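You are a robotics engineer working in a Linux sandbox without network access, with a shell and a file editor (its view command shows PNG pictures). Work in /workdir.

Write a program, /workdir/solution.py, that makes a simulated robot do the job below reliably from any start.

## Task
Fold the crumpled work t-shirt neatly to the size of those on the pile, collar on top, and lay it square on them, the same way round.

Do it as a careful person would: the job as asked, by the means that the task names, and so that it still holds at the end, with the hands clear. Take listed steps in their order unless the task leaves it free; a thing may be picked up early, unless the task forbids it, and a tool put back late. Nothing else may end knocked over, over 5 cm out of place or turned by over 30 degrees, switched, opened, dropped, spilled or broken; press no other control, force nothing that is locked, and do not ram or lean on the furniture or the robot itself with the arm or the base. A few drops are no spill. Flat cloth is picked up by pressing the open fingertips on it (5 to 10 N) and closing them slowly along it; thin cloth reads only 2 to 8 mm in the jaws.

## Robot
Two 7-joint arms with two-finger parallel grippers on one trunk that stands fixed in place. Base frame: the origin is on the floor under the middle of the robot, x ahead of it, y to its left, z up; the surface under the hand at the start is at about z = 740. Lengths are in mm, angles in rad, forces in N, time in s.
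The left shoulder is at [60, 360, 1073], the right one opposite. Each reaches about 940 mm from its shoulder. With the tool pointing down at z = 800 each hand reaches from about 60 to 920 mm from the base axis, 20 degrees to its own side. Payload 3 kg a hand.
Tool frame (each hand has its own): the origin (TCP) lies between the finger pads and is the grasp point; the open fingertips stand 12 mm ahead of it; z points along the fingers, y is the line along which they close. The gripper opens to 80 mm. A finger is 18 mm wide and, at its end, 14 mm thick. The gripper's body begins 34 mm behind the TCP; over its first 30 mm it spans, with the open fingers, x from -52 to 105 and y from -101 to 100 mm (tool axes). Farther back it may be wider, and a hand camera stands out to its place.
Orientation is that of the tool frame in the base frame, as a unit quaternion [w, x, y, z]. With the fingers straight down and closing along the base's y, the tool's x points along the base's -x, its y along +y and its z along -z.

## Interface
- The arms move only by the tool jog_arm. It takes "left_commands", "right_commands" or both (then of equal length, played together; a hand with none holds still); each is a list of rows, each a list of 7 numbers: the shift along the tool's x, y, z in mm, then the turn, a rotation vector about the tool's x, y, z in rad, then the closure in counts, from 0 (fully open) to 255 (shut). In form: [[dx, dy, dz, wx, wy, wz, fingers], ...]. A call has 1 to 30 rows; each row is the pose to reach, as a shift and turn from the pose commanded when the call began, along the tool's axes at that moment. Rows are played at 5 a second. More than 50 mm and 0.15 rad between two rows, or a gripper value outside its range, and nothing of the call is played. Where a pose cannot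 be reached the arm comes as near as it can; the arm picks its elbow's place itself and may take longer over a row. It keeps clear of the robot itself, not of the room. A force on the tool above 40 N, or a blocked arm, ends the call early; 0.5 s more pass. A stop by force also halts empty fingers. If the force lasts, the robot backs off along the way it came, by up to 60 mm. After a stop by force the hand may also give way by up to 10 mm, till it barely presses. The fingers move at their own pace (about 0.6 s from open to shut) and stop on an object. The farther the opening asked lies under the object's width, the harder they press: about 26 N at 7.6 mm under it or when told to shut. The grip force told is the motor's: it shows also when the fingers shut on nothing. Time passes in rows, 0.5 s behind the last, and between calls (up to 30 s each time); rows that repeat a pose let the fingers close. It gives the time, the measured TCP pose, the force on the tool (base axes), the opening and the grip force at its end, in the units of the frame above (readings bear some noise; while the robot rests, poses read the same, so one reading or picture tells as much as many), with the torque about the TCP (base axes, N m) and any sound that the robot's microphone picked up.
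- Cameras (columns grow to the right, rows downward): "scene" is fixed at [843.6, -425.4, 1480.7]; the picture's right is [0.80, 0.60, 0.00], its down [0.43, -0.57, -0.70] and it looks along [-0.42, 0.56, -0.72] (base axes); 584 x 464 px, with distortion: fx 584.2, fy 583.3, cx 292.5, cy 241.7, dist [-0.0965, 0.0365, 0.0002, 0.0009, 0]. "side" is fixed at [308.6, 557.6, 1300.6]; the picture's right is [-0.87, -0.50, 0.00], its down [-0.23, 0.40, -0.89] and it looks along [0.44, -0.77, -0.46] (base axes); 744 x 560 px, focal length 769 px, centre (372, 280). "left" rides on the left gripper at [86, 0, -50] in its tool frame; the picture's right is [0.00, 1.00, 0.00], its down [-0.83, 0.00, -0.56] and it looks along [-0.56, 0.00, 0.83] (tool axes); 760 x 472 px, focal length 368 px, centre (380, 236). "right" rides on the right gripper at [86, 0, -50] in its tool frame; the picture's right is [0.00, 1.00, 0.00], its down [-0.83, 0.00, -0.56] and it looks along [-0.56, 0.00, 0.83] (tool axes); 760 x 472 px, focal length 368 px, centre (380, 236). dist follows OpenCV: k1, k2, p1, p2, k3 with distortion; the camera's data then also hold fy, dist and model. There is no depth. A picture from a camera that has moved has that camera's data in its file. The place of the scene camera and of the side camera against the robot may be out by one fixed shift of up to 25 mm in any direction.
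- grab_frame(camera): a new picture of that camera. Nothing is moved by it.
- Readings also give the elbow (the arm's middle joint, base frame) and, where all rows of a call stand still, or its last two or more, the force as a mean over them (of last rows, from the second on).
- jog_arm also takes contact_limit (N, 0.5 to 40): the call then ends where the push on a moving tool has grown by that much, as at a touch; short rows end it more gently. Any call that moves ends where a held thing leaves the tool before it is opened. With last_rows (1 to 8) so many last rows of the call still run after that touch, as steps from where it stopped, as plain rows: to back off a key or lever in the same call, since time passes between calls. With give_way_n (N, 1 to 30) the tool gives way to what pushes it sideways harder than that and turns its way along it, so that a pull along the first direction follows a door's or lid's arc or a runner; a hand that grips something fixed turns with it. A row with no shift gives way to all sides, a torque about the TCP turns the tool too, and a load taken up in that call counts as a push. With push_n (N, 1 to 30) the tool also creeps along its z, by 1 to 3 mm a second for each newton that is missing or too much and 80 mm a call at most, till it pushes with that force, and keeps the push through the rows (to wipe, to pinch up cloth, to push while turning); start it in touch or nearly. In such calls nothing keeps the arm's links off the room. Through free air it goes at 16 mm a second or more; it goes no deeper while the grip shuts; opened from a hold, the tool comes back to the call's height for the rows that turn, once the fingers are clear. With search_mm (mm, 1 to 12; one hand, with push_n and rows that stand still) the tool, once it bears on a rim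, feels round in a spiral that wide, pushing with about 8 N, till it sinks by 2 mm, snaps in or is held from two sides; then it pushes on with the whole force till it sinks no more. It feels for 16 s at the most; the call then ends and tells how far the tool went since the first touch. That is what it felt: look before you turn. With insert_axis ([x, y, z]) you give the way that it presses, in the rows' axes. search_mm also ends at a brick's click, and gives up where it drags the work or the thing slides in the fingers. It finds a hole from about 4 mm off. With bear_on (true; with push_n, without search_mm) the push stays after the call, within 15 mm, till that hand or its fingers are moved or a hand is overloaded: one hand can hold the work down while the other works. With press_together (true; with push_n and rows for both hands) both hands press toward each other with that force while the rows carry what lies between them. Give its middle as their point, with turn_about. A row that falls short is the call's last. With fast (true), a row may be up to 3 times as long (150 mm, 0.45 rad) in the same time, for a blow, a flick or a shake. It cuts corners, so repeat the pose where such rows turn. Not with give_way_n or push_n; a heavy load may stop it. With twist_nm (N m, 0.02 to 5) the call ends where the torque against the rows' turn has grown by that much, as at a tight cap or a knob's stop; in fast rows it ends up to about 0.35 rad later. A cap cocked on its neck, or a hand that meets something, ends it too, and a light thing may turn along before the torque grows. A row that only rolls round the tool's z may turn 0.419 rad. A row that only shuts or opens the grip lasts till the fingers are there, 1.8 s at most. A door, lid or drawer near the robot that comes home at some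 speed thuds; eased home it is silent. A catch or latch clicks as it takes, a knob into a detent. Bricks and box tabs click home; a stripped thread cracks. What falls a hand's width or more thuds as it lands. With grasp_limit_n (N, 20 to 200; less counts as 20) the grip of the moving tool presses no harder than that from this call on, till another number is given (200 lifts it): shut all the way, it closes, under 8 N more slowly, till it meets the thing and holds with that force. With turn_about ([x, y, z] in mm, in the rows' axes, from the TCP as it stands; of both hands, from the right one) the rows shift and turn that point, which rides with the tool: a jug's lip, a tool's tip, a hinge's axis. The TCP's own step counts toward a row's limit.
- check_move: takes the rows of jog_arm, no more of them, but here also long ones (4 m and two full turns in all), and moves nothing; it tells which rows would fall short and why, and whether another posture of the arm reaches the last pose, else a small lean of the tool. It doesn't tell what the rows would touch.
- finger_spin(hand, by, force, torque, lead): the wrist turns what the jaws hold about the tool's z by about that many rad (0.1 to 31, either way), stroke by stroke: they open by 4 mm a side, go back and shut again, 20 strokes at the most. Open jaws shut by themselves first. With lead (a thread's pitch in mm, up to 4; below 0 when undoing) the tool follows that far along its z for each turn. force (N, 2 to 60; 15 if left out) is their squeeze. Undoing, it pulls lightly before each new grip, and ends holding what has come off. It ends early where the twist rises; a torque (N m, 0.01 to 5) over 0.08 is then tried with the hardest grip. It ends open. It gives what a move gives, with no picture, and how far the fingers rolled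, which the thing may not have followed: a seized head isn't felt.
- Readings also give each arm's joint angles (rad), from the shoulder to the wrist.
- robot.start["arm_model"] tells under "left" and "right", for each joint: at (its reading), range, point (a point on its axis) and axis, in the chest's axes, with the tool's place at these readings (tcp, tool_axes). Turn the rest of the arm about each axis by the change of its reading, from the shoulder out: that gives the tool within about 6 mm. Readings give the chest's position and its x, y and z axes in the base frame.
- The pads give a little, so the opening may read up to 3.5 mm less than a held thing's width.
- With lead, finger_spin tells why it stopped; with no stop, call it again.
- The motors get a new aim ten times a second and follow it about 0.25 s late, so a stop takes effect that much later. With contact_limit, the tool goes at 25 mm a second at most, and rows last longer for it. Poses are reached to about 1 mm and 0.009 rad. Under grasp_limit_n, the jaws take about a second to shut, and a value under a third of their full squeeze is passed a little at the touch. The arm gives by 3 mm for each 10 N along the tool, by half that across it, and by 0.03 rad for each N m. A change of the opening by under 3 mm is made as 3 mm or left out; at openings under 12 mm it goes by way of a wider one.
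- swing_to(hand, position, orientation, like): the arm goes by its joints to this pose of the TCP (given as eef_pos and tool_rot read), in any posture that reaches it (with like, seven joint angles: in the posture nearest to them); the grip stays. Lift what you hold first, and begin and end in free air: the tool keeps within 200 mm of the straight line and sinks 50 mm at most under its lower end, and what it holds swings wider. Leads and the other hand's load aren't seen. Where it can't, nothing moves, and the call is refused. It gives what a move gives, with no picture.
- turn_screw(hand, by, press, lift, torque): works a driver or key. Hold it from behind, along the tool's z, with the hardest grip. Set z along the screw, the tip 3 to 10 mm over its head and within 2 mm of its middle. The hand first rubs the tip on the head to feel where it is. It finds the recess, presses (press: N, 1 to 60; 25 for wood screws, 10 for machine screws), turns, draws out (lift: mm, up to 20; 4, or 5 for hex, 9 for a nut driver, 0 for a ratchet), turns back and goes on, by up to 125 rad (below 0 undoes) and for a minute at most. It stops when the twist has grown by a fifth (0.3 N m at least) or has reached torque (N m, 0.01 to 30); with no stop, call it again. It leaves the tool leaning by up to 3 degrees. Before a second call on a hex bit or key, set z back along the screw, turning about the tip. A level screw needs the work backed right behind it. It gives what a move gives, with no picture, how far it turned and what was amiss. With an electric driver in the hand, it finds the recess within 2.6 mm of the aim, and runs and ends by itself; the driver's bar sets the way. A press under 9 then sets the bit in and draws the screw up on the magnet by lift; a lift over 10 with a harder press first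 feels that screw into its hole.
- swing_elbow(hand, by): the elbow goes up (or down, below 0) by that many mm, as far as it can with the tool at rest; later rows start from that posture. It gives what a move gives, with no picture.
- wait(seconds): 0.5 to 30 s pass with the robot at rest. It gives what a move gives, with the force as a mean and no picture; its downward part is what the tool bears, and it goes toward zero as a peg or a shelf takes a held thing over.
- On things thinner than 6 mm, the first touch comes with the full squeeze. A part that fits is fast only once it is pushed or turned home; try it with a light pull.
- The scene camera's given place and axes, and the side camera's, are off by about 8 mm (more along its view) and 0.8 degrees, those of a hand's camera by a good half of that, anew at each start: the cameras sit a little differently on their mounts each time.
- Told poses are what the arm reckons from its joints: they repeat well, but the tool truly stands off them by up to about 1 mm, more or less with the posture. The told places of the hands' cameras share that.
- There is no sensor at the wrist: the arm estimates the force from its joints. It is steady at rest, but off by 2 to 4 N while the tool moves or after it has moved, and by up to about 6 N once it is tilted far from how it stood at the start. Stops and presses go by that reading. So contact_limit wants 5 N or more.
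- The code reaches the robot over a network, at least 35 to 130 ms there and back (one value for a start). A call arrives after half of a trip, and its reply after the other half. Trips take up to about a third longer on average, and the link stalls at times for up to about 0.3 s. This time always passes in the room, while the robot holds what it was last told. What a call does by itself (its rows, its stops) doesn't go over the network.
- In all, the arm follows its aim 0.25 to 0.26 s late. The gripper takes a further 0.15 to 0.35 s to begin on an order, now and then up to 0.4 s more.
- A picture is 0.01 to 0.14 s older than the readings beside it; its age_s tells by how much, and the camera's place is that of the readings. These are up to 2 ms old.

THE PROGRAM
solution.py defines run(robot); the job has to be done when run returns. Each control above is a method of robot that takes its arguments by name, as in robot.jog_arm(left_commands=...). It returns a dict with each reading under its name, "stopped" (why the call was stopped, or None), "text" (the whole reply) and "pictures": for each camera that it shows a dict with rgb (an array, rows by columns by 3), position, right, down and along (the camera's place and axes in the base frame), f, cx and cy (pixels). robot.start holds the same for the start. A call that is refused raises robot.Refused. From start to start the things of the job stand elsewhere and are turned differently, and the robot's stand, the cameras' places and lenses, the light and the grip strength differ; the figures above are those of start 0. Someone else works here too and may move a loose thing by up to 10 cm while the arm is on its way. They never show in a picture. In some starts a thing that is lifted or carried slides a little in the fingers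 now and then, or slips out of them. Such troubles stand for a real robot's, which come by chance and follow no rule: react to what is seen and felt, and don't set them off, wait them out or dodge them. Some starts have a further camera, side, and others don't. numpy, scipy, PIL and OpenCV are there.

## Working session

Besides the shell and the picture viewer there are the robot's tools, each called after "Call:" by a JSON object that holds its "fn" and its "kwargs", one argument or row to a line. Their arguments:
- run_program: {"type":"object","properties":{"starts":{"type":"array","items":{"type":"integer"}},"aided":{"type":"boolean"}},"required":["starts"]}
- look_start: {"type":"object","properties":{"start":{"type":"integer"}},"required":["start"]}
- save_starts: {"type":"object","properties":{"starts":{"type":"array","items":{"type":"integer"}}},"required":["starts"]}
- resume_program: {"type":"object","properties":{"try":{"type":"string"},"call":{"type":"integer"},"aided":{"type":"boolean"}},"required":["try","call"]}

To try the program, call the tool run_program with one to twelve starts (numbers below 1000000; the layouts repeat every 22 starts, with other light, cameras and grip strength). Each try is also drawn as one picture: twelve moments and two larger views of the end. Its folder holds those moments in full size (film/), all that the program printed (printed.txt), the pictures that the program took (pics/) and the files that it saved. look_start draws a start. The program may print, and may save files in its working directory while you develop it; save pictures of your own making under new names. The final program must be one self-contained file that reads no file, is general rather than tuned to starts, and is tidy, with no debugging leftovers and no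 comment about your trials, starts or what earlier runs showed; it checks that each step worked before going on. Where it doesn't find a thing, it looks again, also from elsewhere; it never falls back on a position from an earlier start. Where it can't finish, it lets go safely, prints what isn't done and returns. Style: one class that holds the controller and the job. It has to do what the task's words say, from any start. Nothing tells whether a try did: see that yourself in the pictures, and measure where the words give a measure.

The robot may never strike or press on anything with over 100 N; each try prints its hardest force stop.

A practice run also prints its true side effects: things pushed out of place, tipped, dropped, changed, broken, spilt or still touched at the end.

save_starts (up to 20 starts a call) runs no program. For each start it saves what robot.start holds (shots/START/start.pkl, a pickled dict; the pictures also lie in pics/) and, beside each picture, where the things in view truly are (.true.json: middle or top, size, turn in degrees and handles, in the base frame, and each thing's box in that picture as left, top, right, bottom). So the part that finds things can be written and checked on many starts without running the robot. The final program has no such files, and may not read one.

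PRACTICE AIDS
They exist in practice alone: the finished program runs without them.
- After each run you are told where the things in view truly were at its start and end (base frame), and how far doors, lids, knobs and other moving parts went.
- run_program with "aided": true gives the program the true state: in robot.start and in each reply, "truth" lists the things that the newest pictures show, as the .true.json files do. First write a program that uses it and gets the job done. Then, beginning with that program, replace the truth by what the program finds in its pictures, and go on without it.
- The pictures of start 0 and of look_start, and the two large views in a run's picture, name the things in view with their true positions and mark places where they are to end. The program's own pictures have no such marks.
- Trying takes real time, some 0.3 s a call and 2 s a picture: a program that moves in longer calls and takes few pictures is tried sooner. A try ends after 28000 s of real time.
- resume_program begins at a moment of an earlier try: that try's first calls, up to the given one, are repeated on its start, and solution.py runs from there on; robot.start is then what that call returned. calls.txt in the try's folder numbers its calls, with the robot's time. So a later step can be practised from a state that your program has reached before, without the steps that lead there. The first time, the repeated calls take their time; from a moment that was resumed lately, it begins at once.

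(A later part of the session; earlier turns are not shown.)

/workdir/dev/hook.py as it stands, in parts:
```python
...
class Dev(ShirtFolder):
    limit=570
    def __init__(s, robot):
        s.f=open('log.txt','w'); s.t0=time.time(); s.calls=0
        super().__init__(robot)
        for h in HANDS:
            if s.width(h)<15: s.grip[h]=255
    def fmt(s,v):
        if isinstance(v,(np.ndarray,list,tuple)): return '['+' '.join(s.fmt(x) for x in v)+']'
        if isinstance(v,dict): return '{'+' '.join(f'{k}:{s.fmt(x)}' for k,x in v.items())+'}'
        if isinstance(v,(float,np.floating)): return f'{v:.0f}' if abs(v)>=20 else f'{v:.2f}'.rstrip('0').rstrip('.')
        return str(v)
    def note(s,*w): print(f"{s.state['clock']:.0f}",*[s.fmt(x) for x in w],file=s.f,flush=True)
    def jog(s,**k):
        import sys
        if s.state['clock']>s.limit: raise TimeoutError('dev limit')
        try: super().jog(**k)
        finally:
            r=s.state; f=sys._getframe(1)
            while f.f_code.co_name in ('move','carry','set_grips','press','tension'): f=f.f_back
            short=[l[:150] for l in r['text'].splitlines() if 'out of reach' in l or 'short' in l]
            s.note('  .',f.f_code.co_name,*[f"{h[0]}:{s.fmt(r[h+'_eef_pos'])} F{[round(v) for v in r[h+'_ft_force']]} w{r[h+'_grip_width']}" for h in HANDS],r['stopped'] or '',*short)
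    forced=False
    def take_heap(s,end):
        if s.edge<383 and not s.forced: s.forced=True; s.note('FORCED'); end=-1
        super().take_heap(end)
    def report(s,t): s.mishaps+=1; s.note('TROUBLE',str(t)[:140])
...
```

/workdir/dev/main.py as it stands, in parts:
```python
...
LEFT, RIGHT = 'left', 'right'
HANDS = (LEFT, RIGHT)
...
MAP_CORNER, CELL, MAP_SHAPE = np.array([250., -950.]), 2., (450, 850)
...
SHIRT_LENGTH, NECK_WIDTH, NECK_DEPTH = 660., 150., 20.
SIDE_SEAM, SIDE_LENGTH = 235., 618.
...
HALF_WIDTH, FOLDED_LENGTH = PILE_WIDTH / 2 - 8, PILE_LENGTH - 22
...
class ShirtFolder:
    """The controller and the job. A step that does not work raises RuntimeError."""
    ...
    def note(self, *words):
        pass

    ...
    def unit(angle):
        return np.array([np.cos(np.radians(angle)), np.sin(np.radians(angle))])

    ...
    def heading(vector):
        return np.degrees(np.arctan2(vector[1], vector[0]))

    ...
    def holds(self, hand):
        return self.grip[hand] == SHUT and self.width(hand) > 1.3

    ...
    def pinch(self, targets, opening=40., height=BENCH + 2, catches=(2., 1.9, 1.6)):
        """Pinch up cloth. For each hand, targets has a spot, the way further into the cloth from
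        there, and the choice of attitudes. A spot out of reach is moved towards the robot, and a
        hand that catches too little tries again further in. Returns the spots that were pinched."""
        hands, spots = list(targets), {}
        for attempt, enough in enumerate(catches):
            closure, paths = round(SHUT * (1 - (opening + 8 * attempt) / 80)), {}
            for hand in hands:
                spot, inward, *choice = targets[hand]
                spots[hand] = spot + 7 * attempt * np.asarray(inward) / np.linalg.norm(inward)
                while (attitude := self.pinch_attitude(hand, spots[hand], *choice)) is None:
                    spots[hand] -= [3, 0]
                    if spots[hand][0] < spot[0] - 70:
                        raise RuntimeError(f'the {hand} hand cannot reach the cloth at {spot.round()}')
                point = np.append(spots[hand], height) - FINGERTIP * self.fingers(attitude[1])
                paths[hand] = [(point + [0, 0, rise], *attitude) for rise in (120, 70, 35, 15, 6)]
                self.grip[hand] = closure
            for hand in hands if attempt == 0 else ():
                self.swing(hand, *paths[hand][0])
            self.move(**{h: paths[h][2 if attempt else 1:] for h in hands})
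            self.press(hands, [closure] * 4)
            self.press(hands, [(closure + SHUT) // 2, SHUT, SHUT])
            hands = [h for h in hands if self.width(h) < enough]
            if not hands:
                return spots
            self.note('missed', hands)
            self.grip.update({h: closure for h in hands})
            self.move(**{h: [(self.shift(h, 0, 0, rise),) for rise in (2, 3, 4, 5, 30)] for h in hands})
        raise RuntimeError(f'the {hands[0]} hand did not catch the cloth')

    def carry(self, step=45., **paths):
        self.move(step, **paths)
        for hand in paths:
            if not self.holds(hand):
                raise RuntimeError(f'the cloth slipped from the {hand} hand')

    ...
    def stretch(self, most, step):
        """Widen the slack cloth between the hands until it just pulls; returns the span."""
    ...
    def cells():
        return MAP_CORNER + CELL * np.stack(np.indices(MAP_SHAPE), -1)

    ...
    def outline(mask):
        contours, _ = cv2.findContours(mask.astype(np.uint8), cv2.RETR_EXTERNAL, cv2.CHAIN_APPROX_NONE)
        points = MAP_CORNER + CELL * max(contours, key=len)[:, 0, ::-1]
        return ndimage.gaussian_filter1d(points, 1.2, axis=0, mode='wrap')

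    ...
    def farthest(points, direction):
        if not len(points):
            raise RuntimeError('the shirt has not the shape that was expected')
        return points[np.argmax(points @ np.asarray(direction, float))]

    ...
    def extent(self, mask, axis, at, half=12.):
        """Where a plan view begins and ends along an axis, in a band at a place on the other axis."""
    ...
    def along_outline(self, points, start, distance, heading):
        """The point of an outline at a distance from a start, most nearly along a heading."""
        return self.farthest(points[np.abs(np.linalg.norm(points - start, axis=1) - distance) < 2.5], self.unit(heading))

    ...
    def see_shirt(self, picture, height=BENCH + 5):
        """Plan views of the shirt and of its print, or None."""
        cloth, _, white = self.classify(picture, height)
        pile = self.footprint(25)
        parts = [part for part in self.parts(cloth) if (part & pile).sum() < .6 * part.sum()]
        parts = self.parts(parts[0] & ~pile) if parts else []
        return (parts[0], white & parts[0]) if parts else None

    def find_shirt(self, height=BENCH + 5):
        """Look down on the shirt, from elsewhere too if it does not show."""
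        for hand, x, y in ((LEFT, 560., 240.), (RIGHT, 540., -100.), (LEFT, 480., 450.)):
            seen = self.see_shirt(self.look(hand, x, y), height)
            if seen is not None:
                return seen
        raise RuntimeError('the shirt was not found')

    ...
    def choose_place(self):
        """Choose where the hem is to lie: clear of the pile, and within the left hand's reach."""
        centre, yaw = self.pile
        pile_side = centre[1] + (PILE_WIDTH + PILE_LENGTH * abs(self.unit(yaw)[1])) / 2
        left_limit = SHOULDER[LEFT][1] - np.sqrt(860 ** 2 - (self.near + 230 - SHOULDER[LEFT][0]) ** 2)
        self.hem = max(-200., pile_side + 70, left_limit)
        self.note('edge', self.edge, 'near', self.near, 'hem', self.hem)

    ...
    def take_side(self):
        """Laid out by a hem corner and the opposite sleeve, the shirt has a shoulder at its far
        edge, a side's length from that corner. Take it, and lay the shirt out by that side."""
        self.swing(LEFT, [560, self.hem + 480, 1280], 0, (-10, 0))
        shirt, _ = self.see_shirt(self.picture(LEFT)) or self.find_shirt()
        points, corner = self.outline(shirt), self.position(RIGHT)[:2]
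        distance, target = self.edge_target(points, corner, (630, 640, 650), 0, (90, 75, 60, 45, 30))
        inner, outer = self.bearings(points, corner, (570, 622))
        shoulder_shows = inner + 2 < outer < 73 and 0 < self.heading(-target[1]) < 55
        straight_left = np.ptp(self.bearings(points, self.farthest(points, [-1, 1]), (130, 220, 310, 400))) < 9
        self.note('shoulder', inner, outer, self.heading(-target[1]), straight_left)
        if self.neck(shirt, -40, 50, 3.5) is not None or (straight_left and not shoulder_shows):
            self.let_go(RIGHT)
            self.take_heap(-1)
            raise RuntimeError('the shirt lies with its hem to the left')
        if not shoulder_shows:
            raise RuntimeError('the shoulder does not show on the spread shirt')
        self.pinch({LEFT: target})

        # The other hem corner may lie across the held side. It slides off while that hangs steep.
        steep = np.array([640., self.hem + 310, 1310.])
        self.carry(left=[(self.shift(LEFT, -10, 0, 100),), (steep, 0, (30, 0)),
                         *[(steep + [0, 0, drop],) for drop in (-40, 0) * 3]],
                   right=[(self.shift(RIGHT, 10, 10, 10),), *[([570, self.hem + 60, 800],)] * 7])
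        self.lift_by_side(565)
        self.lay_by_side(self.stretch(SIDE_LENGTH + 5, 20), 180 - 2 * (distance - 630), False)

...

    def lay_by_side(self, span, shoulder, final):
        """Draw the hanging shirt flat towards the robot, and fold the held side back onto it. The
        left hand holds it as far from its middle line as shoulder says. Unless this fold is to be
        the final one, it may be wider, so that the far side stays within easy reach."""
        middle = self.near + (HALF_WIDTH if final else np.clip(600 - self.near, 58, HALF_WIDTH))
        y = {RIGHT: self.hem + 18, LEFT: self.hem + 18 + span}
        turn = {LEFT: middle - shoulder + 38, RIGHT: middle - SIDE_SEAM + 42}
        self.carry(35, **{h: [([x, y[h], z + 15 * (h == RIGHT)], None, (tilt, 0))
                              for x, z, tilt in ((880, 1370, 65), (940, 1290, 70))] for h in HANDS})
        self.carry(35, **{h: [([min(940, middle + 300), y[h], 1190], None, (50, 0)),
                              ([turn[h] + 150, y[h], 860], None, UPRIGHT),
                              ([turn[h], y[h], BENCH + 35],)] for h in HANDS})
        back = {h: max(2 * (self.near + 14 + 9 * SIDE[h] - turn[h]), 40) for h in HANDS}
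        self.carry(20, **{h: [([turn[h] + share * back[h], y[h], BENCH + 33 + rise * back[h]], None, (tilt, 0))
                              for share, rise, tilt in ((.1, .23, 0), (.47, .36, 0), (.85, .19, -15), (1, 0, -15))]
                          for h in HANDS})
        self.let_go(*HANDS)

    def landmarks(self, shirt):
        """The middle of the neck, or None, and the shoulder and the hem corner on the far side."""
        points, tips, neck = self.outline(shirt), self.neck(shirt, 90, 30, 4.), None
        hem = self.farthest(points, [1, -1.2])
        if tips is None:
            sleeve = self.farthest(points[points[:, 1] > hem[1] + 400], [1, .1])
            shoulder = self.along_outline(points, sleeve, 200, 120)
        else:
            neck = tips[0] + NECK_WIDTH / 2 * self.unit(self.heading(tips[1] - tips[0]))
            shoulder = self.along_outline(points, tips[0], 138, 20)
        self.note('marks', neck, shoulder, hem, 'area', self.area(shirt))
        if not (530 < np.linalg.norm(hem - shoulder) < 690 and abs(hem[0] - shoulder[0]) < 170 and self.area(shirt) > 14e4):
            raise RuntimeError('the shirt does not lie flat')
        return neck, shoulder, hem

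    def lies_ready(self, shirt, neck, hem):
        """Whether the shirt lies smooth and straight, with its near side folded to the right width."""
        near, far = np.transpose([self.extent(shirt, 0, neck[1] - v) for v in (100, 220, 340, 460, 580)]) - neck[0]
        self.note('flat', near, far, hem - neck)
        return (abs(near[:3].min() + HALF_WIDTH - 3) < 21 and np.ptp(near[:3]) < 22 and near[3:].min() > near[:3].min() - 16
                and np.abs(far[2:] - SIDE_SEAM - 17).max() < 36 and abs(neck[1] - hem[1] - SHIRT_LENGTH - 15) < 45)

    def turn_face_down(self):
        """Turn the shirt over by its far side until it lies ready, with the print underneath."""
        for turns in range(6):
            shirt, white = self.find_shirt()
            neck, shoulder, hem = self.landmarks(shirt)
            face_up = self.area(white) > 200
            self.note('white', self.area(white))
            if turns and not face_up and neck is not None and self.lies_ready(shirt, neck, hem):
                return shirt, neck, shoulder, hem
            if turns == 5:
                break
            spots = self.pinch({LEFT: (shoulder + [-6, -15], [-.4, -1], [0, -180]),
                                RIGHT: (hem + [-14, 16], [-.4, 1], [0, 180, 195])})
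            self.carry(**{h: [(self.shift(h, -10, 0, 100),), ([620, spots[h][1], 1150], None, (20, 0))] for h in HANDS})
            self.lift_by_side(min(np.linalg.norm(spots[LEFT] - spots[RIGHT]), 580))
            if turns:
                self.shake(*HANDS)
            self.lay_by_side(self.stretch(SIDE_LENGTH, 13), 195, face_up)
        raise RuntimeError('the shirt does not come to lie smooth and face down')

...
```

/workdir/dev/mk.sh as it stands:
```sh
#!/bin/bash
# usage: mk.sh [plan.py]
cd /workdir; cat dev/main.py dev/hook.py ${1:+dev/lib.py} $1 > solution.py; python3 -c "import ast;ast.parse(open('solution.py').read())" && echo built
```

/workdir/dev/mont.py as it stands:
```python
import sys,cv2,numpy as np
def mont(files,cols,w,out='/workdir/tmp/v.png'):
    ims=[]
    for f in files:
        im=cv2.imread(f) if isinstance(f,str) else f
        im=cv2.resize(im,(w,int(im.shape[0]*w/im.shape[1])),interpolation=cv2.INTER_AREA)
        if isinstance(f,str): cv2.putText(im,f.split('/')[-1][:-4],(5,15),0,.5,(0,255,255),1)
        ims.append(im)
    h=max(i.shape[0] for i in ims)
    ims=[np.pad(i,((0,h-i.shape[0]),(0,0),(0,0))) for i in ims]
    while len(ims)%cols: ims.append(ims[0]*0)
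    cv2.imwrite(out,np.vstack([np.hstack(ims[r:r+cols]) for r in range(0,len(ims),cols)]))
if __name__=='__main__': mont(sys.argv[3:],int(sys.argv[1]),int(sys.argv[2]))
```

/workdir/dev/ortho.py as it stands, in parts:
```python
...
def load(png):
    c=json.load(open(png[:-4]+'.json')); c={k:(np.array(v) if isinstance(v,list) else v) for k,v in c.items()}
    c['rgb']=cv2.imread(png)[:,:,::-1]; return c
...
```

```bash
cd /workdir; python3 - <<'E'
p='dev/main.py'; s=open(p).read()
def rep(a,b):
    global s
    assert s.count(a)==1,(s.count(a),a)
    s=s.replace(a,b)
rep("if spots[hand][0] < spot[0] - 70:","if spots[hand][0] < spot[0] - 90:")
rep("np.sqrt(860 ** 2 - (self.near + 230","np.sqrt(870 ** 2 - (self.near + 230")
rep("180 - 2 * (distance - 630), False)","{LEFT: 180 - 2 * (distance - 630), RIGHT: SIDE_SEAM - 4}, False)")
a=s.index("    def lay_by_side"); b=s.index("        self.carry(35, **{h: [([x, y[h], z + 15")
s=s[:a]+'''    def lay_by_side(self, span, held, final):
        """Draw the hanging shirt flat towards the robot, and fold the held side back onto it. For
        each hand, held says how far from the shirt's middle line it holds. Unless this fold is to
        be the final one, it may be wider, so that the far side stays within easy reach."""
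        middle = self.near + (HALF_WIDTH if final else np.clip(600 - self.near, 80, HALF_WIDTH))
        y = {RIGHT: self.hem + 18, LEFT: self.hem + 18 + span}
        turn = {h: middle - held[h] + 38 for h in HANDS}
'''+s[b:]
a=s.index("    def landmarks"); b=s.index("        self.note('marks'")
s=s[:a]+'''    def landmarks(self, shirt, white):
        """The middle of the neck, or None, and the shoulder and the hem corner on the far side. The
        shoulder is found from the collar, or else from the print, or else from the sleeve."""
        points, tips, neck = self.outline(shirt), self.neck(shirt, 90, 30, 4.), None
        hem = self.farthest(points, [1, -1.2])
        if tips is not None:
            neck = tips[0] + NECK_WIDTH / 2 * self.unit(self.heading(tips[1] - tips[0]))
            shoulder = self.along_outline(points, tips[0], 138, 20)
        elif len(white):
            x = np.percentile(white[:, 0], 98) + 96
            shoulder = np.array([x, self.extent(shirt, 1, x, 3)[1]])
        else:
            sleeve = self.farthest(points[points[:, 1] > hem[1] + 400], [1, .1])
            shoulder = self.along_outline(points, sleeve, 200, 120)
'''+s[b:]
a=s.index("        for turns in range(6):"); b=s.index("            if turns == 5:")
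s=s[:a]+'''        final = face_up = False
        for turns in range(6):
            shirt, white = self.find_shirt()
            white = self.cells()[white & (self.cells()[..., 0] > self.near + 70)]
            shows = len(white) * CELL ** 2 > 200
            neck, shoulder, hem = self.landmarks(shirt, white if shows else ())
            final, face_up = face_up, shows or (final and not face_up)
            self.note('white', len(white) * 4, final, face_up)
            if turns and not face_up and neck is not None and self.lies_ready(shirt, neck, hem):
                return shirt, neck, shoulder, hem
'''+s[b:]
rep("self.lay_by_side(self.stretch(SIDE_LENGTH, 13), 195, face_up)","""held = {LEFT: 201 - (shoulder - spots[LEFT])[0], RIGHT: SIDE_SEAM + 10 - (hem - spots[RIGHT])[0]}
            self.lay_by_side(self.stretch(SIDE_LENGTH, 13), held, face_up)""")
open(p,'w').write(s)
p='dev/hook.py'; s=open(p).read()
s=s.replace("s.edge<383","s.edge<400").replace("limit=570","limit=640")
open(p,'w').write(s)
E
sed -n '/def turn_face_down/,/def fold_far_side/p' dev/main.py; grep -h 'edge [0-9]' runs/077_start{97,107}/log.txt
```

```text
    def turn_face_down(self):
        """Turn the shirt over by its far side until it lies ready, with the print underneath."""
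        final = face_up = False
        for turns in range(6):
            shirt, white = self.find_shirt()
            white = self.cells()[white & (self.cells()[..., 0] > self.near + 70)]
            shows = len(white) * CELL ** 2 > 200
            neck, shoulder, hem = self.landmarks(shirt, white if shows else ())
            final, face_up = face_up, shows or (final and not face_up)
            self.note('white', len(white) * 4, final, face_up)
            if turns and not face_up and neck is not None and self.lies_ready(shirt, neck, hem):
                return shirt, neck, shoulder, hem
            if turns == 5:
                break
            spots = self.pinch({LEFT: (shoulder + [-6, -15], [-.4, -1], [0, -180]),
                                RIGHT: (hem + [-14, 16], [-.4, 1], [0, 180, 195])})
            self.carry(**{h: [(self.shift(h, -10, 0, 100),), ([620, spots[h][1], 1150], None, (20, 0))] for h in HANDS})
            self.lift_by_side(min(np.linalg.norm(spots[LEFT] - spots[RIGHT]), 580))
            if turns:
                self.shake(*HANDS)
            held = {LEFT: 201 - (shoulder - spots[LEFT])[0], RIGHT: SIDE_SEAM + 10 - (hem - spots[RIGHT])[0]}
            self.lay_by_side(self.stretch(SIDE_LENGTH, 13), held, face_up)
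        raise RuntimeError('the shirt does not come to lie smooth and face down')

    def fold_far_side(self, shirt, neck, shoulder, hem):
15 edge 384 near 440 hem -165
47 edge 384 near 440 hem -163
15 edge 384 near 440 hem -178
43 edge 384 near 440 hem -187
```

```bash
cd /workdir; python3 - <<'E'
p='dev/main.py'; s=open(p).read()
def rep(a,b):
    global s
    assert s.count(a)==1,(s.count(a),a)
    s=s.replace(a,b)
rep("        final = face_up = False\n","        face_up = True\n")
rep("            final, face_up = face_up, shows or (final and not face_up)\n","            face_up = shows or not face_up\n")
rep("self.note('white', len(white) * 4, final, face_up)","self.note('white', len(white) * 4, face_up)")
rep("RIGHT: (hem + [-14, 16], [-.4, 1], [0, 180, 195])})","RIGHT: (hem + [-14, 16], [-.4, 1], [0, 180, 198])})")
open(p,'w').write(s)
E
cp dev/main.py dev/main_v11.py; dev/mk.sh; python3 -m pyflakes dev/main.py 2>/dev/null; cat > dev/t12.py <<'E'
import sys,glob; sys.path.insert(0,'/workdir/dev')
from ortho import *
import main as M
f=M.ShirtFolder.__new__(M.ShirtFolder); f.note=print; f.pile=(np.array([816.,-446]),1.); f.near=558.
fs=[x for x in sorted(glob.glob('/workdir/runs/077_start138/pics/*.png'),key=lambda f:int(f.split('/')[-1].split('_')[0])) if '/000_' not in x]
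shirt,white=f.see_shirt(load(fs[12])); white=f.cells()[white&(f.cells()[...,0]>f.near+70)]
print(f.landmarks(shirt,white)); print(f.landmarks(shirt,()))
E
python3 dev/t12.py
```

```text
built
neck (4.0, None)
marks None [794.56 536.  ] [815.76761337 -51.76750043] area 181864.0
(None, array([794.56, 536.  ]), array([815.76761337, -51.76750043]))
neck (4.0, None)
marks None [712. 556.] [815.76761337 -51.76750043] area 181864.0
(None, array([712., 556.]), array([815.76761337, -51.76750043]))
```

Call:
{"fn": "run_program", "kwargs": {
  "starts": [182,204,226,248,95,99,105,106,96,108,122,110],
  "aided": true
}}

```text
start 182: the program ran to its end; ended at 642 s after 291 calls; force stops 0; side effects: none; picture: runs/078_start182/film.png
truly, at the start (base frame, mm): blue work t-shirt middle [764.0, 99.0, 752.0], its own corners (two of the hem, then the upper outer ends) [[731.0, -161.0, 741.0], [871.0, -25.0, 742.0], [820.0, 258.0, 744.0], [756.0, -111.0, 741.0]], the middle of its top edge [858.0, 241.0, 742.0], 33% lying open; folded work t-shirt middle [816.0, -446.0, 769.0], turned -89.0 degrees; folded work t-shirt middle [822.0, -453.0, 749.0], turned -91.0 degrees
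truly, at the end (base frame, mm): blue work t-shirt middle [688.0, 242.0, 749.0], its own corners (two of the hem, then the upper outer ends) [[633.0, -86.0, 752.0], [773.0, -104.0, 742.0], [880.0, 354.0, 741.0], [619.0, 417.0, 745.0]], the middle of its top edge [619.0, 533.0, 742.0], 56% lying open; spacer sleeve middle [811.0, 734.0, 765.0], turned -90.0 degrees; spacer sleeve middle [871.0, 734.0, 765.0], turned -90.0 degrees; folded work t-shirt middle [816.0, -446.0, 769.0], turned -89.0 degrees; lens tray middle [885.0, 810.0, 746.0], turned -90.0 degrees; folded work t-shirt middle [822.0, -453.0, 749.0], turned -91.0 degrees
EXC 642 TimeoutError('dev limit')

start 204: the program ran to its end; ended at 640 s after 303 calls; force stops 0; side effects: work tee is still touched; picture: runs/078_start204/film.png
truly, at the start (base frame, mm): blue work t-shirt middle [764.0, 100.0, 752.0], its own corners (two of the hem, then the upper outer ends) [[731.0, -160.0, 741.0], [871.0, -25.0, 742.0], [820.0, 258.0, 744.0], [756.0, -111.0, 741.0]], the middle of its top edge [858.0, 241.0, 742.0], 33% lying open; folded work t-shirt middle [816.0, -445.0, 769.0], turned -89.0 degrees; folded work t-shirt middle [822.0, -453.0, 749.0], turned -91.0 degrees
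truly, at the end (base frame, mm): blue work t-shirt middle [647.0, 168.0, 1114.0], its own corners (two of the hem, then the upper outer ends) [[653.0, 390.0, 891.0], [645.0, 568.0, 1217.0], [648.0, 151.0, 942.0], [669.0, -92.0, 1025.0]], the middle of its top edge [638.0, -93.0, 1228.0], 17% lying open
EXC 640 TimeoutError('dev limit')

start 226: the program ran to its end; ended at 649 s after 285 calls; force stops 0; side effects: none; picture: runs/078_start226/film.png
truly, at the start (base frame, mm): blue work t-shirt middle [764.0, 99.0, 752.0], its own corners (two of the hem, then the upper outer ends) [[731.0, -161.0, 741.0], [871.0, -25.0, 742.0], [820.0, 258.0, 744.0], [756.0, -111.0, 741.0]], the middle of its top edge [858.0, 241.0, 742.0], 33% lying open
truly, at the end (base frame, mm): blue work t-shirt middle [672.0, 374.0, 754.0], its own corners (two of the hem, then the upper outer ends) [[705.0, 517.0, 768.0], [611.0, 434.0, 804.0], [664.0, 431.0, 747.0], [751.0, 454.0, 749.0]], the middle of its top edge [679.0, 561.0, 742.0], 27% lying open; folded work t-shirt middle [816.0, -446.0, 769.0], turned -89.0 degrees; folded work t-shirt middle [822.0, -453.0, 749.0], turned -91.0 degrees; led module middle [970.0, -937.0, 751.0], turned -90.0 degrees; spares tray middle [970.0, -937.0, 747.0], turned -90.0 degrees
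EXC 649 TimeoutError('dev limit')

start 248: the program ran to its end; ended at 645 s after 297 calls; force stops 0; side effects: work tee is still touched; picture: runs/078_start248/film.png
truly, at the start (base frame, mm): blue work t-shirt middle [764.0, 100.0, 752.0], its own corners (two of the hem, then the upper outer ends) [[731.0, -160.0, 741.0], [871.0, -25.0, 742.0], [820.0, 258.0, 744.0], [756.0, -111.0, 741.0]], the middle of its top edge [858.0, 241.0, 742.0], 33% lying open; folded work t-shirt middle [816.0, -445.0, 769.0], turned -89.0 degrees; folded work t-shirt middle [822.0, -453.0, 749.0], turned -91.0 degrees
truly, at the end (base frame, mm): blue work t-shirt middle [656.0, -98.0, 955.0], its own corners (two of the hem, then the upper outer ends) [[602.0, 131.0, 760.0], [659.0, 26.0, 770.0], [672.0, -182.0, 1184.0], [698.0, -123.0, 869.0]], the middle of its top edge [664.0, -135.0, 1249.0], 12% lying open
EXC 645 TimeoutError('dev limit')

start 95: the program ran to its end; ended at 512 s after 224 calls; force stops 0; side effects: none; picture: runs/078_start95/film.png
truly, at the start (base frame, mm): blue work t-shirt middle [627.0, 26.0, 752.0], its own corners (two of the hem, then the upper outer ends) [[494.0, -199.0, 741.0], [676.0, -131.0, 742.0], [742.0, 149.0, 744.0], [536.0, -163.0, 741.0]], the middle of its top edge [771.0, 118.0, 742.0], 33% lying open; folded work t-shirt middle [610.0, -510.0, 769.0], turned -95.0 degrees; folded work t-shirt middle [615.0, -525.0, 749.0], turned -97.0 degrees
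truly, at the end (base frame, mm): blue work t-shirt middle [586.0, -501.0, 795.0], its own corners (two of the hem, then the upper outer ends) [[696.0, -397.0, 781.0], [658.0, -582.0, 786.0], [675.0, -558.0, 780.0], [707.0, -427.0, 780.0]], the middle of its top edge [787.0, -524.0, 781.0], 30% lying open; folded work t-shirt middle [609.0, -507.0, 769.0], turned -96.0 degrees; folded work t-shirt middle [615.0, -514.0, 749.0], turned -97.0 degrees
ok 512 3771

start 99: the program ran to its end; ended at 649 s after 296 calls; force stops 0; side effects: work pile was pushed out of place; picture: runs/078_start99/film.png
truly, at the start (base frame, mm): blue work t-shirt middle [547.0, 147.0, 752.0], its own corners (two of the hem, then the upper outer ends) [[509.0, -112.0, 741.0], [652.0, 20.0, 742.0], [606.0, 304.0, 744.0], [534.0, -64.0, 741.0]], the middle of its top edge [645.0, 286.0, 742.0], 33% lying open; folded work t-shirt middle [683.0, -390.0, 769.0], turned -95.0 degrees; folded work t-shirt middle [687.0, -405.0, 749.0], turned -98.0 degrees
truly, at the end (base frame, mm): blue work t-shirt middle [576.0, 310.0, 755.0], its own corners (two of the hem, then the upper outer ends) [[658.0, 438.0, 769.0], [523.0, 408.0, 805.0], [545.0, 364.0, 745.0], [639.0, 395.0, 749.0]], the middle of its top edge [586.0, 484.0, 742.0], 26% lying open; folded work t-shirt middle [714.0, -128.0, 769.0], turned -94.0 degrees; folded work t-shirt middle [719.0, -138.0, 749.0], turned -96.0 degrees
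EXC 649 TimeoutError('dev limit')

start 105: the program ran to its end; ended at 641 s after 321 calls; force stops 0; side effects: work tee is still touched; picture: runs/078_start105/film.png
truly, at the start (base frame, mm): blue work t-shirt middle [513.0, -11.0, 752.0], its own corners (two of the hem, then the upper outer ends) [[466.0, -268.0, 741.0], [613.0, -141.0, 742.0], [578.0, 145.0, 744.0], [493.0, -220.0, 741.0]], the middle of its top edge [615.0, 125.0, 742.0], 33% lying open; folded work t-shirt middle [693.0, -485.0, 769.0], turned -86.0 degrees; folded work t-shirt middle [698.0, -489.0, 749.0], turned -89.0 degrees
truly, at the end (base frame, mm): blue work t-shirt middle [577.0, 232.0, 1095.0], its own corners (two of the hem, then the upper outer ends) [[630.0, 160.0, 1083.0], [586.0, 204.0, 1528.0], [581.0, 190.0, 1002.0], [544.0, 223.0, 779.0]], the middle of its top edge [668.0, 259.0, 864.0], 10% lying open
EXC 641 TimeoutError('dev limit')

start 106: the program ran to its end; ended at 514 s after 224 calls; force stops 0; side effects: none; picture: runs/078_start106/film.png
truly, at the start (base frame, mm): blue work t-shirt middle [530.0, -9.0, 752.0], its own corners (two of the hem, then the upper outer ends) [[483.0, -266.0, 741.0], [630.0, -139.0, 742.0], [595.0, 147.0, 744.0], [510.0, -218.0, 741.0]], the middle of its top edge [632.0, 127.0, 742.0], 33% lying open
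truly, at the end (base frame, mm): blue work t-shirt middle [702.0, -516.0, 794.0], its own corners (two of the hem, then the upper outer ends) [[799.0, -429.0, 781.0], [798.0, -570.0, 784.0], [806.0, -558.0, 785.0], [804.0, -410.0, 787.0]], the middle of its top edge [892.0, -470.0, 781.0], 30% lying open
ok 514 3446

start 96: the program ran to its end; ended at 456 s after 191 calls; force stops 0; side effects: none; picture: runs/078_start96/film.png
truly, at the start (base frame, mm): blue work t-shirt middle [716.0, 44.0, 752.0], its own corners (two of the hem, then the upper outer ends) [[660.0, -212.0, 741.0], [812.0, -90.0, 742.0], [786.0, 197.0, 744.0], [689.0, -165.0, 741.0]], the middle of its top edge [823.0, 176.0, 742.0], 33% lying open; folded work t-shirt middle [759.0, -448.0, 769.0], turned -100.0 degrees
truly, at the end (base frame, mm): blue work t-shirt middle [743.0, -443.0, 795.0], its own corners (two of the hem, then the upper outer ends) [[858.0, -321.0, 776.0], [790.0, -520.0, 781.0], [821.0, -502.0, 794.0], [855.0, -374.0, 790.0]], the middle of its top edge [942.0, -458.0, 781.0], 30% lying open
ok 456 2801

start 108: the program ran to its end; ended at 448 s after 191 calls; force stops 0; side effects: none; picture: runs/078_start108/film.png
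truly, at the start (base frame, mm): blue work t-shirt middle [666.0, 77.0, 752.0], its own corners (two of the hem, then the upper outer ends) [[603.0, -177.0, 741.0], [758.0, -59.0, 742.0], [741.0, 228.0, 744.0], [633.0, -131.0, 741.0]], the middle of its top edge [777.0, 206.0, 742.0], 33% lying open; folded work t-shirt middle [778.0, -446.0, 769.0], turned -85.0 degrees; folded work t-shirt middle [783.0, -449.0, 749.0], turned -88.0 degrees
truly, at the end (base frame, mm): blue work t-shirt middle [751.0, -442.0, 795.0], its own corners (two of the hem, then the upper outer ends) [[879.0, -355.0, 781.0], [877.0, -484.0, 785.0], [852.0, -510.0, 815.0], [838.0, -349.0, 802.0]], the middle of its top edge [938.0, -415.0, 781.0], 28% lying open
ok 448 2660

start 122: the program ran to its end; ended at 460 s after 192 calls; force stops 0; side effects: none; picture: runs/078_start122/film.png
truly, at the start (base frame, mm): blue work t-shirt middle [678.0, -36.0, 752.0], its own corners (two of the hem, then the upper outer ends) [[670.0, -298.0, 741.0], [797.0, -150.0, 742.0], [720.0, 127.0, 744.0], [690.0, -246.0, 741.0]], the middle of its top edge [760.0, 114.0, 742.0], 33% lying open
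truly, at the end (base frame, mm): blue work t-shirt middle [700.0, -534.0, 796.0], its own corners (two of the hem, then the upper outer ends) [[824.0, -496.0, 789.0], [794.0, -595.0, 797.0], [785.0, -592.0, 809.0], [803.0, -441.0, 799.0]], the middle of its top edge [890.0, -531.0, 781.0], 28% lying open
ok 459 2883

start 110: the program ran to its end; ended at 460 s after 190 calls; force stops 0; side effects: none; picture: runs/078_start110/film.png
truly, at the start (base frame, mm): blue work t-shirt middle [704.0, 23.0, 752.0], its own corners (two of the hem, then the upper outer ends) [[614.0, -223.0, 741.0], [780.0, -123.0, 742.0], [794.0, 165.0, 744.0], [648.0, -180.0, 741.0]], the middle of its top edge [828.0, 139.0, 742.0], 33% lying open; folded work t-shirt middle [790.0, -491.0, 769.0], turned -93.0 degrees; folded work t-shirt middle [795.0, -503.0, 749.0], turned -95.0 degrees
truly, at the end (base frame, mm): blue work t-shirt middle [772.0, -485.0, 796.0], its own corners (two of the hem, then the upper outer ends) [[904.0, -424.0, 784.0], [889.0, -528.0, 781.0], [856.0, -537.0, 812.0], [874.0, -407.0, 798.0]], the middle of its top edge [963.0, -486.0, 781.0], 26% lying open
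ok 460 2770
```

```bash
cd /workdir; for d in runs/078_*; do echo "== $d"; grep -E '^[0-9]+ (TROUBLE|flat|strip|package|stack|returned|missed|jam|FORCED|shoulder)' $d/log.txt | cut -c1-170 | awk '!($2=="package" && p=="package") && !($2=="stack" && p=="returned"){print} {p=$2}'; done; python3 dev/fin.py 078
```

```text
== runs/078_start105
28 FORCED
120 shoulder 50 52 -20 True
135 TROUBLE the shirt lies with its hem to the left
218 shoulder 63 63 -32 False
218 TROUBLE the shoulder does not show on the spread shirt
277 shoulder 55 64 41 False
324 TROUBLE the shirt does not lie flat
434 shoulder 46 49 2.12 True
453 TROUBLE the shirt lies with its hem to the left
542 shoulder 42 54 33 False
583 TROUBLE the shirt does not lie flat
== runs/078_start106
27 FORCED
126 shoulder 51 52 -4.66 True
146 TROUBLE the shirt lies with its hem to the left
229 shoulder 47 56 34 False
320 flat [-127 -129 -133 -133 -133] [285 321 263 259 267] [275 -649]
356 strip -197 491 [[446 684] [444 690] [442 698] [438 704] [440 700] [440 704]]
400 package [[560 304] 94 357 273] fill 0.92
481 stack [[-23 -1] -3.48] 384 298 out 7.31 fill 0.91
507 returned [[718 -524] 3.53] [[717 -527] 3.36]
== runs/078_start108
124 shoulder 42 52 29 False
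219 flat [-139 -139 -143 -145 -145] [275 325 243 245 237] [231 -686]
260 strip -192 499 [[472 734] [476 738] [474 738] [470 736] [468 732] [470 728]]
301 package [[601 316] 90 360 266] fill 0.94
398 stack [[-6.38 3.55] -4.67] 380 291 out 5.65 fill 0.92
440 returned [[770 -439] 3.4] [[778 -445] 4.93]
== runs/078_start110
133 shoulder 40 45 17.04 False
230 flat [-119 -125 -125 -123 -123] [289 325 261 267 269] [257 -684]
266 strip -166 538 [[520 770] [516 770] [512 774] [512 778] [514 780] [514 780]]
307 package [[640 350] 91 368 264] fill 0.93
410 stack [[-13.59 13.18] -5.08] 365 275 out 5.11 fill 0.93
453 returned [[797 -488] -2.64] [[794 -491] -2.2]
== runs/078_start122
130 shoulder 45 56 36 False
223 flat [-119 -121 -123 -123 -123] [289 331 263 273 275] [271 -678]
260 strip -190 499 [[478 726] [478 730] [476 726] [474 720] [474 716] [474 710]]
307 package [[601 319] 90 354 258] fill 0.94
408 stack [[-8.77 10.06] 0.31] 373 282 out 8.31 fill 0.91
453 returned [[718 -528] -0.9] [[724 -532] 1.02]
== runs/078_start182
127 shoulder 48 57 32 False
222 flat [-139 -143 -145 -145 -149] [219 271 225 221 219] [217 -678]
256 strip -110 572 [[566 830] [564 860] [560 880] [558 854] [558 834] [552 818]]
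295 package [[728 382] 90 373 344] fill 0.82
295 TROUBLE the folded shirt has not the size and shape of those on the pile
349 missed [right]
413 shoulder 43 56 39 False
477 missed [left]
574 flat [-177 -183 -189 -191 -195] [213 219 177 175 181] [179 -631]
== runs/078_start204
128 shoulder 45 55 32 False
223 flat [-125 -129 -129 -131 -131] [267 295 249 247 243] [237 -697]
256 strip -112 580 [[560 824] [560 844] [556 854] [558 818] [556 814] [556 806]]
294 package [[714 388] 89 376 321] fill 0.81
294 TROUBLE the folded shirt has not the size and shape of those on the pile
313 missed [left]
319 missed [left]
325 missed [left]
326 TROUBLE the left hand did not catch the cloth
438 shoulder 56 66 -3.52 False
438 TROUBLE the shoulder does not show on the spread shirt
497 shoulder 58 67 3.08 False
546 TROUBLE the shirt does not lie flat
== runs/078_start226
125 shoulder 47 56 29 False
223 flat [-127 -127 -129 -129 -129] [275 287 255 257 265] [265 -675]
258 strip -98 592 [[562 802] [560 864] [560 852] [558 820] [558 818] [558 824]]
298 package [[714 400] 89 379 322] fill 0.8
298 TROUBLE the folded shirt has not the size and shape of those on the pile
420 shoulder 48 58 33 False
564 flat [-127 -129 -127 -121 -119] [233 281 251 257 261] [263 -671]
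601 strip -98 584 [[552 810] [548 812] [546 814] [550 812] [556 814] [558 806]]
640 package [[677 392] 90 380 274] fill 0.91
== runs/078_start248
130 shoulder 43 53 31 False
228 flat [-135 -141 -145 -147 -141] [247 275 241 245 243] [239 -692]
261 strip -110 583 [[564 816] [560 840] [556 838] [552 816] [550 810] [556 798]]
303 package [[703 393] 89 369 305] fill 0.84
303 TROUBLE the folded shirt has not the size and shape of those on the pile
411 shoulder 66 64 -36 False
411 TROUBLE the shoulder does not show on the spread shirt
475 shoulder 40 46 13.22 False
489 TROUBLE a move was stopped: stopped in row 3 (left hand): the held thing left the tool; the commanded pose is now the measured one
550 shoulder 43 47 18.97 False
563 TROUBLE a move was stopped: stopped in row 3 (left hand): the held thing left the tool; the commanded pose is now the measured one
== runs/078_start95
28 FORCED
131 shoulder 36 40 -9.41 True
150 TROUBLE the shirt lies with its hem to the left
238 shoulder 56 64 36 False
327 flat [-119 -123 -127 -129 -123] [273 345 233 255 273] [283 -642]
364 strip -198 492 [[442 682] [440 690] [434 690] [430 684] [430 676] [434 696]]
402 package [[561 308] 91 361 257] fill 0.92
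480 stack [[-6.79 30] 3.44] 377 298 out 10.45 fill 0.9
505 returned [[605 -507] -5.46] [[608 -508] -4.54]
== runs/078_start96
130 shoulder 40 49 25 False
225 flat [-129 -127 -131 -135 -141] [273 325 237 233 227] [219 -667]
262 strip -194 476 [[488 742] [488 744] [490 746] [486 750] [482 756] [476 754]]
303 package [[611 288] 92 366 273] fill 0.91
408 stack [[-32 15.77] -7.44] 386 294 out 7.63 fill 0.92
450 returned [[761 -442] -11.64] [[758 -447] -9.43]
== runs/078_start99
27 FORCED
72 missed [right]
135 shoulder 51 52 -24 True
154 TROUBLE the shirt lies with its hem to the left
239 shoulder 43 55 33 False
284 TROUBLE the shirt does not lie flat
395 shoulder 38 48 17.28 True
540 flat [-133 -137 -143 -145 -151] [255 325 231 227 217] [203 -691]
575 strip -174 508 [[458 708] [454 714] [450 716] [446 718] [442 720] [436 718]]
617 package [[579 324] 92 360 276] fill 0.9
```

View /workdir/tmp/v.png

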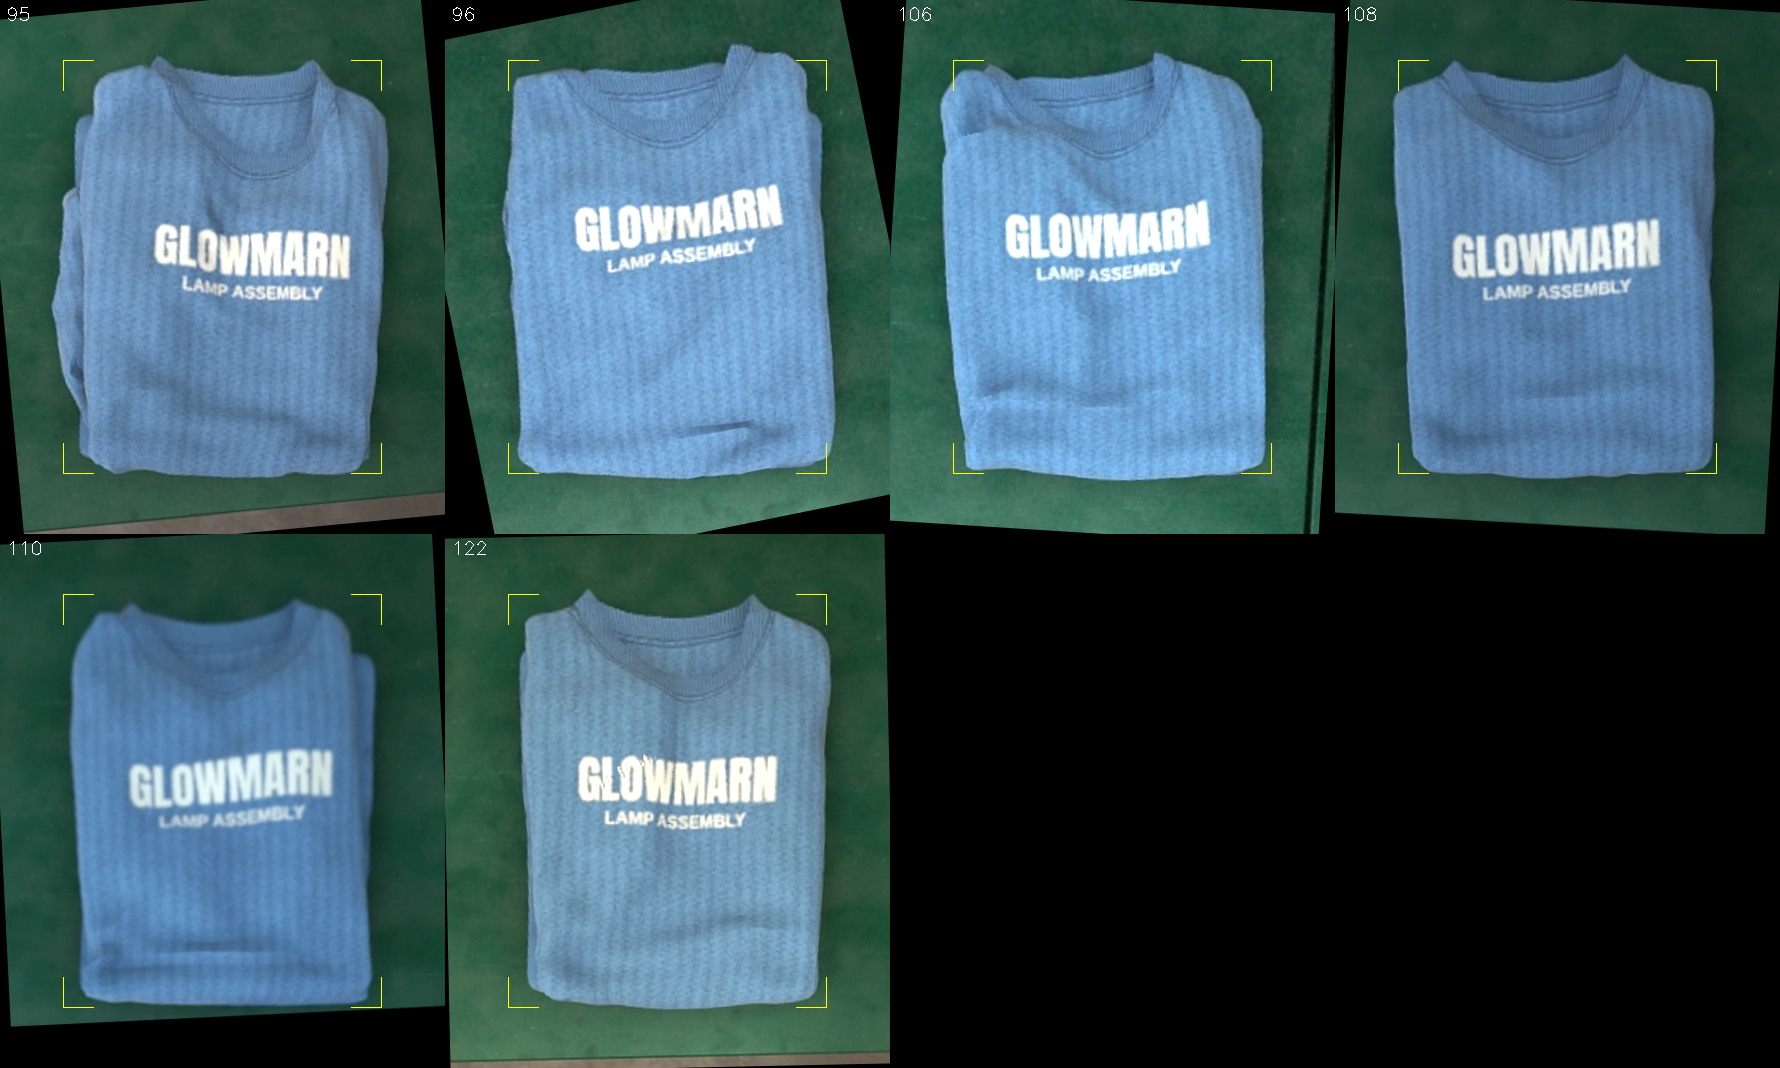

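```bash
cd /workdir; grep -E '^[0-9]+ (far fold|edge target [0-9]{2,3} |marks|hem fold)' runs/078_start{182,204,226,248}/log.txt | awk '$1~/:(2[0-9][0-9]|5[6-9][0-9]|60[0-9])$/' | cut -c10-200; python3 dev/at.py 078 'flat+' 4 2 500 1050 -200 700 745 182,204,226,248; cp tmp/v.png tmp/a.png;  python3 dev/at.py 078 'strip+' 4 2 500 1050 -200 700 750 182,204,226,248; python3 -c "
import cv2,numpy as np
cv2.imwrite('tmp/v.png',np.vstack([cv2.imread('tmp/a.png'),cv2.imread('tmp/v.png')]))"; grep -n -A22 'def fold_sleeve' dev/main_v5.py
```

```text
start182/log.txt:222 marks [703 572] [904 514] [920 -106] area 251084
start182/log.txt:222 edge target 50 [[915 458] [-0.72 -0.69] [-216 -201 -188]]
start182/log.txt:241 far fold 560 832 {left:[915 458] right:[891 -90]} [[766 462 764] [750 -90 764]]
start182/log.txt:276 hem fold {left:[772 -86] right:[592 -82]} 189 [[756 495 785] [598 375 869]]
start182/log.txt:574 marks [747 528] [942 454] [926 -103] area 238384
start204/log.txt:223 marks [687 584] [890 530] [924 -113] area 259504
start204/log.txt:223 edge target 50 [[921 486] [-0.6 -0.8] [-207 -192 -179]]
start204/log.txt:242 far fold 558 826 {left:[921 486] right:[895 -97]} [[747 490 764] [734 -97 764]]
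start204/log.txt:276 hem fold {left:[760 -86] right:[594 -78]} 197 [[744 513 785] [600 377 881]]
start226/log.txt:223 marks [687 594] [891 546] [952 -82] area 262992
start226/log.txt:223 edge target 50 [[926 505] [-0.55 -0.84] [-203 -188 -175]]
start226/log.txt:242 far fold 558 826 {left:[923 505] right:[884 -66]} [[746 509 764] [745 -66 764]]
start226/log.txt:279 hem fold {left:[788 -72] right:[594 -72]} 209 [[772 521 785] [600 377 897]]
start226/log.txt:564 marks [675 582] [878 535] [938 -90] area 251616
start226/log.txt:564 edge target 95 [[924 448] [-0.81 -0.59] [-224 -209 -196]]
start226/log.txt:585 far fold 546 814 {left:[924 448] right:[888 -74]} [[721 452 764] [717 -74 764]]
start248/log.txt:228 marks [697 586] [894 522] [936 -106] area 262644
start248/log.txt:228 edge target 50 [[925 480] [-0.58 -0.81] [-206 -191 -178]]
start248/log.txt:246 far fold 556 828 {left:[925 480] right:[892 -90]} [[746 484 764] [740 -90 764]]
start248/log.txt:284 hem fold {left:[760 -82] right:[592 -78]} 200 [[744 514 785] [598 378 885]]
4
4
687:    def fold_sleeve(self, fold, neck, sleeve):
688-        """Draw the far sleeve, which sticks out from the fold, over onto the back."""
689-        shirt, _ = self.find_shirt()
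690-        points = self.outline(shirt)
691-        tip = self.farthest(points[points[:, 1] > neck[1] - 330], [1, .2])
692-        if tip[0] < fold + 25:
693-            return
694-        spot = self.inside(shirt, tip, 36)
695-        spot = self.pinch({LEFT: (spot, [-1, 0], [0, -180])})[LEFT]
696-        end = np.array([2 * fold - sleeve[0] + 18 + np.linalg.norm(spot - tip), sleeve[1] - 10])
697-        self.note('sleeve', tip, spot, end)
698-        self.carry(30, left=self.arc(spot, end, 70, *self.attitude(LEFT), -10))
699-        self.let_go(LEFT)
700-
701-    def fold_hem(self):
702-        """Bring the hem up to the shoulders."""
703-        shirt, _ = self.find_shirt(BENCH + 10)
704-        bottom, top = np.percentile(self.outline(shirt)[:, 1], [0, 100])
705-        self.note('strip', bottom, top, [self.extent(shirt, 0, top - v) for v in (60, 120, 220, 340, 460, 580)])
706-        if abs(top - bottom - SHIRT_LENGTH) > 70:
707-            raise RuntimeError('the shirt did not fold into a strip')
708-        near, far = self.extent(shirt, 0, bottom + 55)
709-        x = {LEFT: far - 22, RIGHT: max(near + 22, self.edge + 16)}
```

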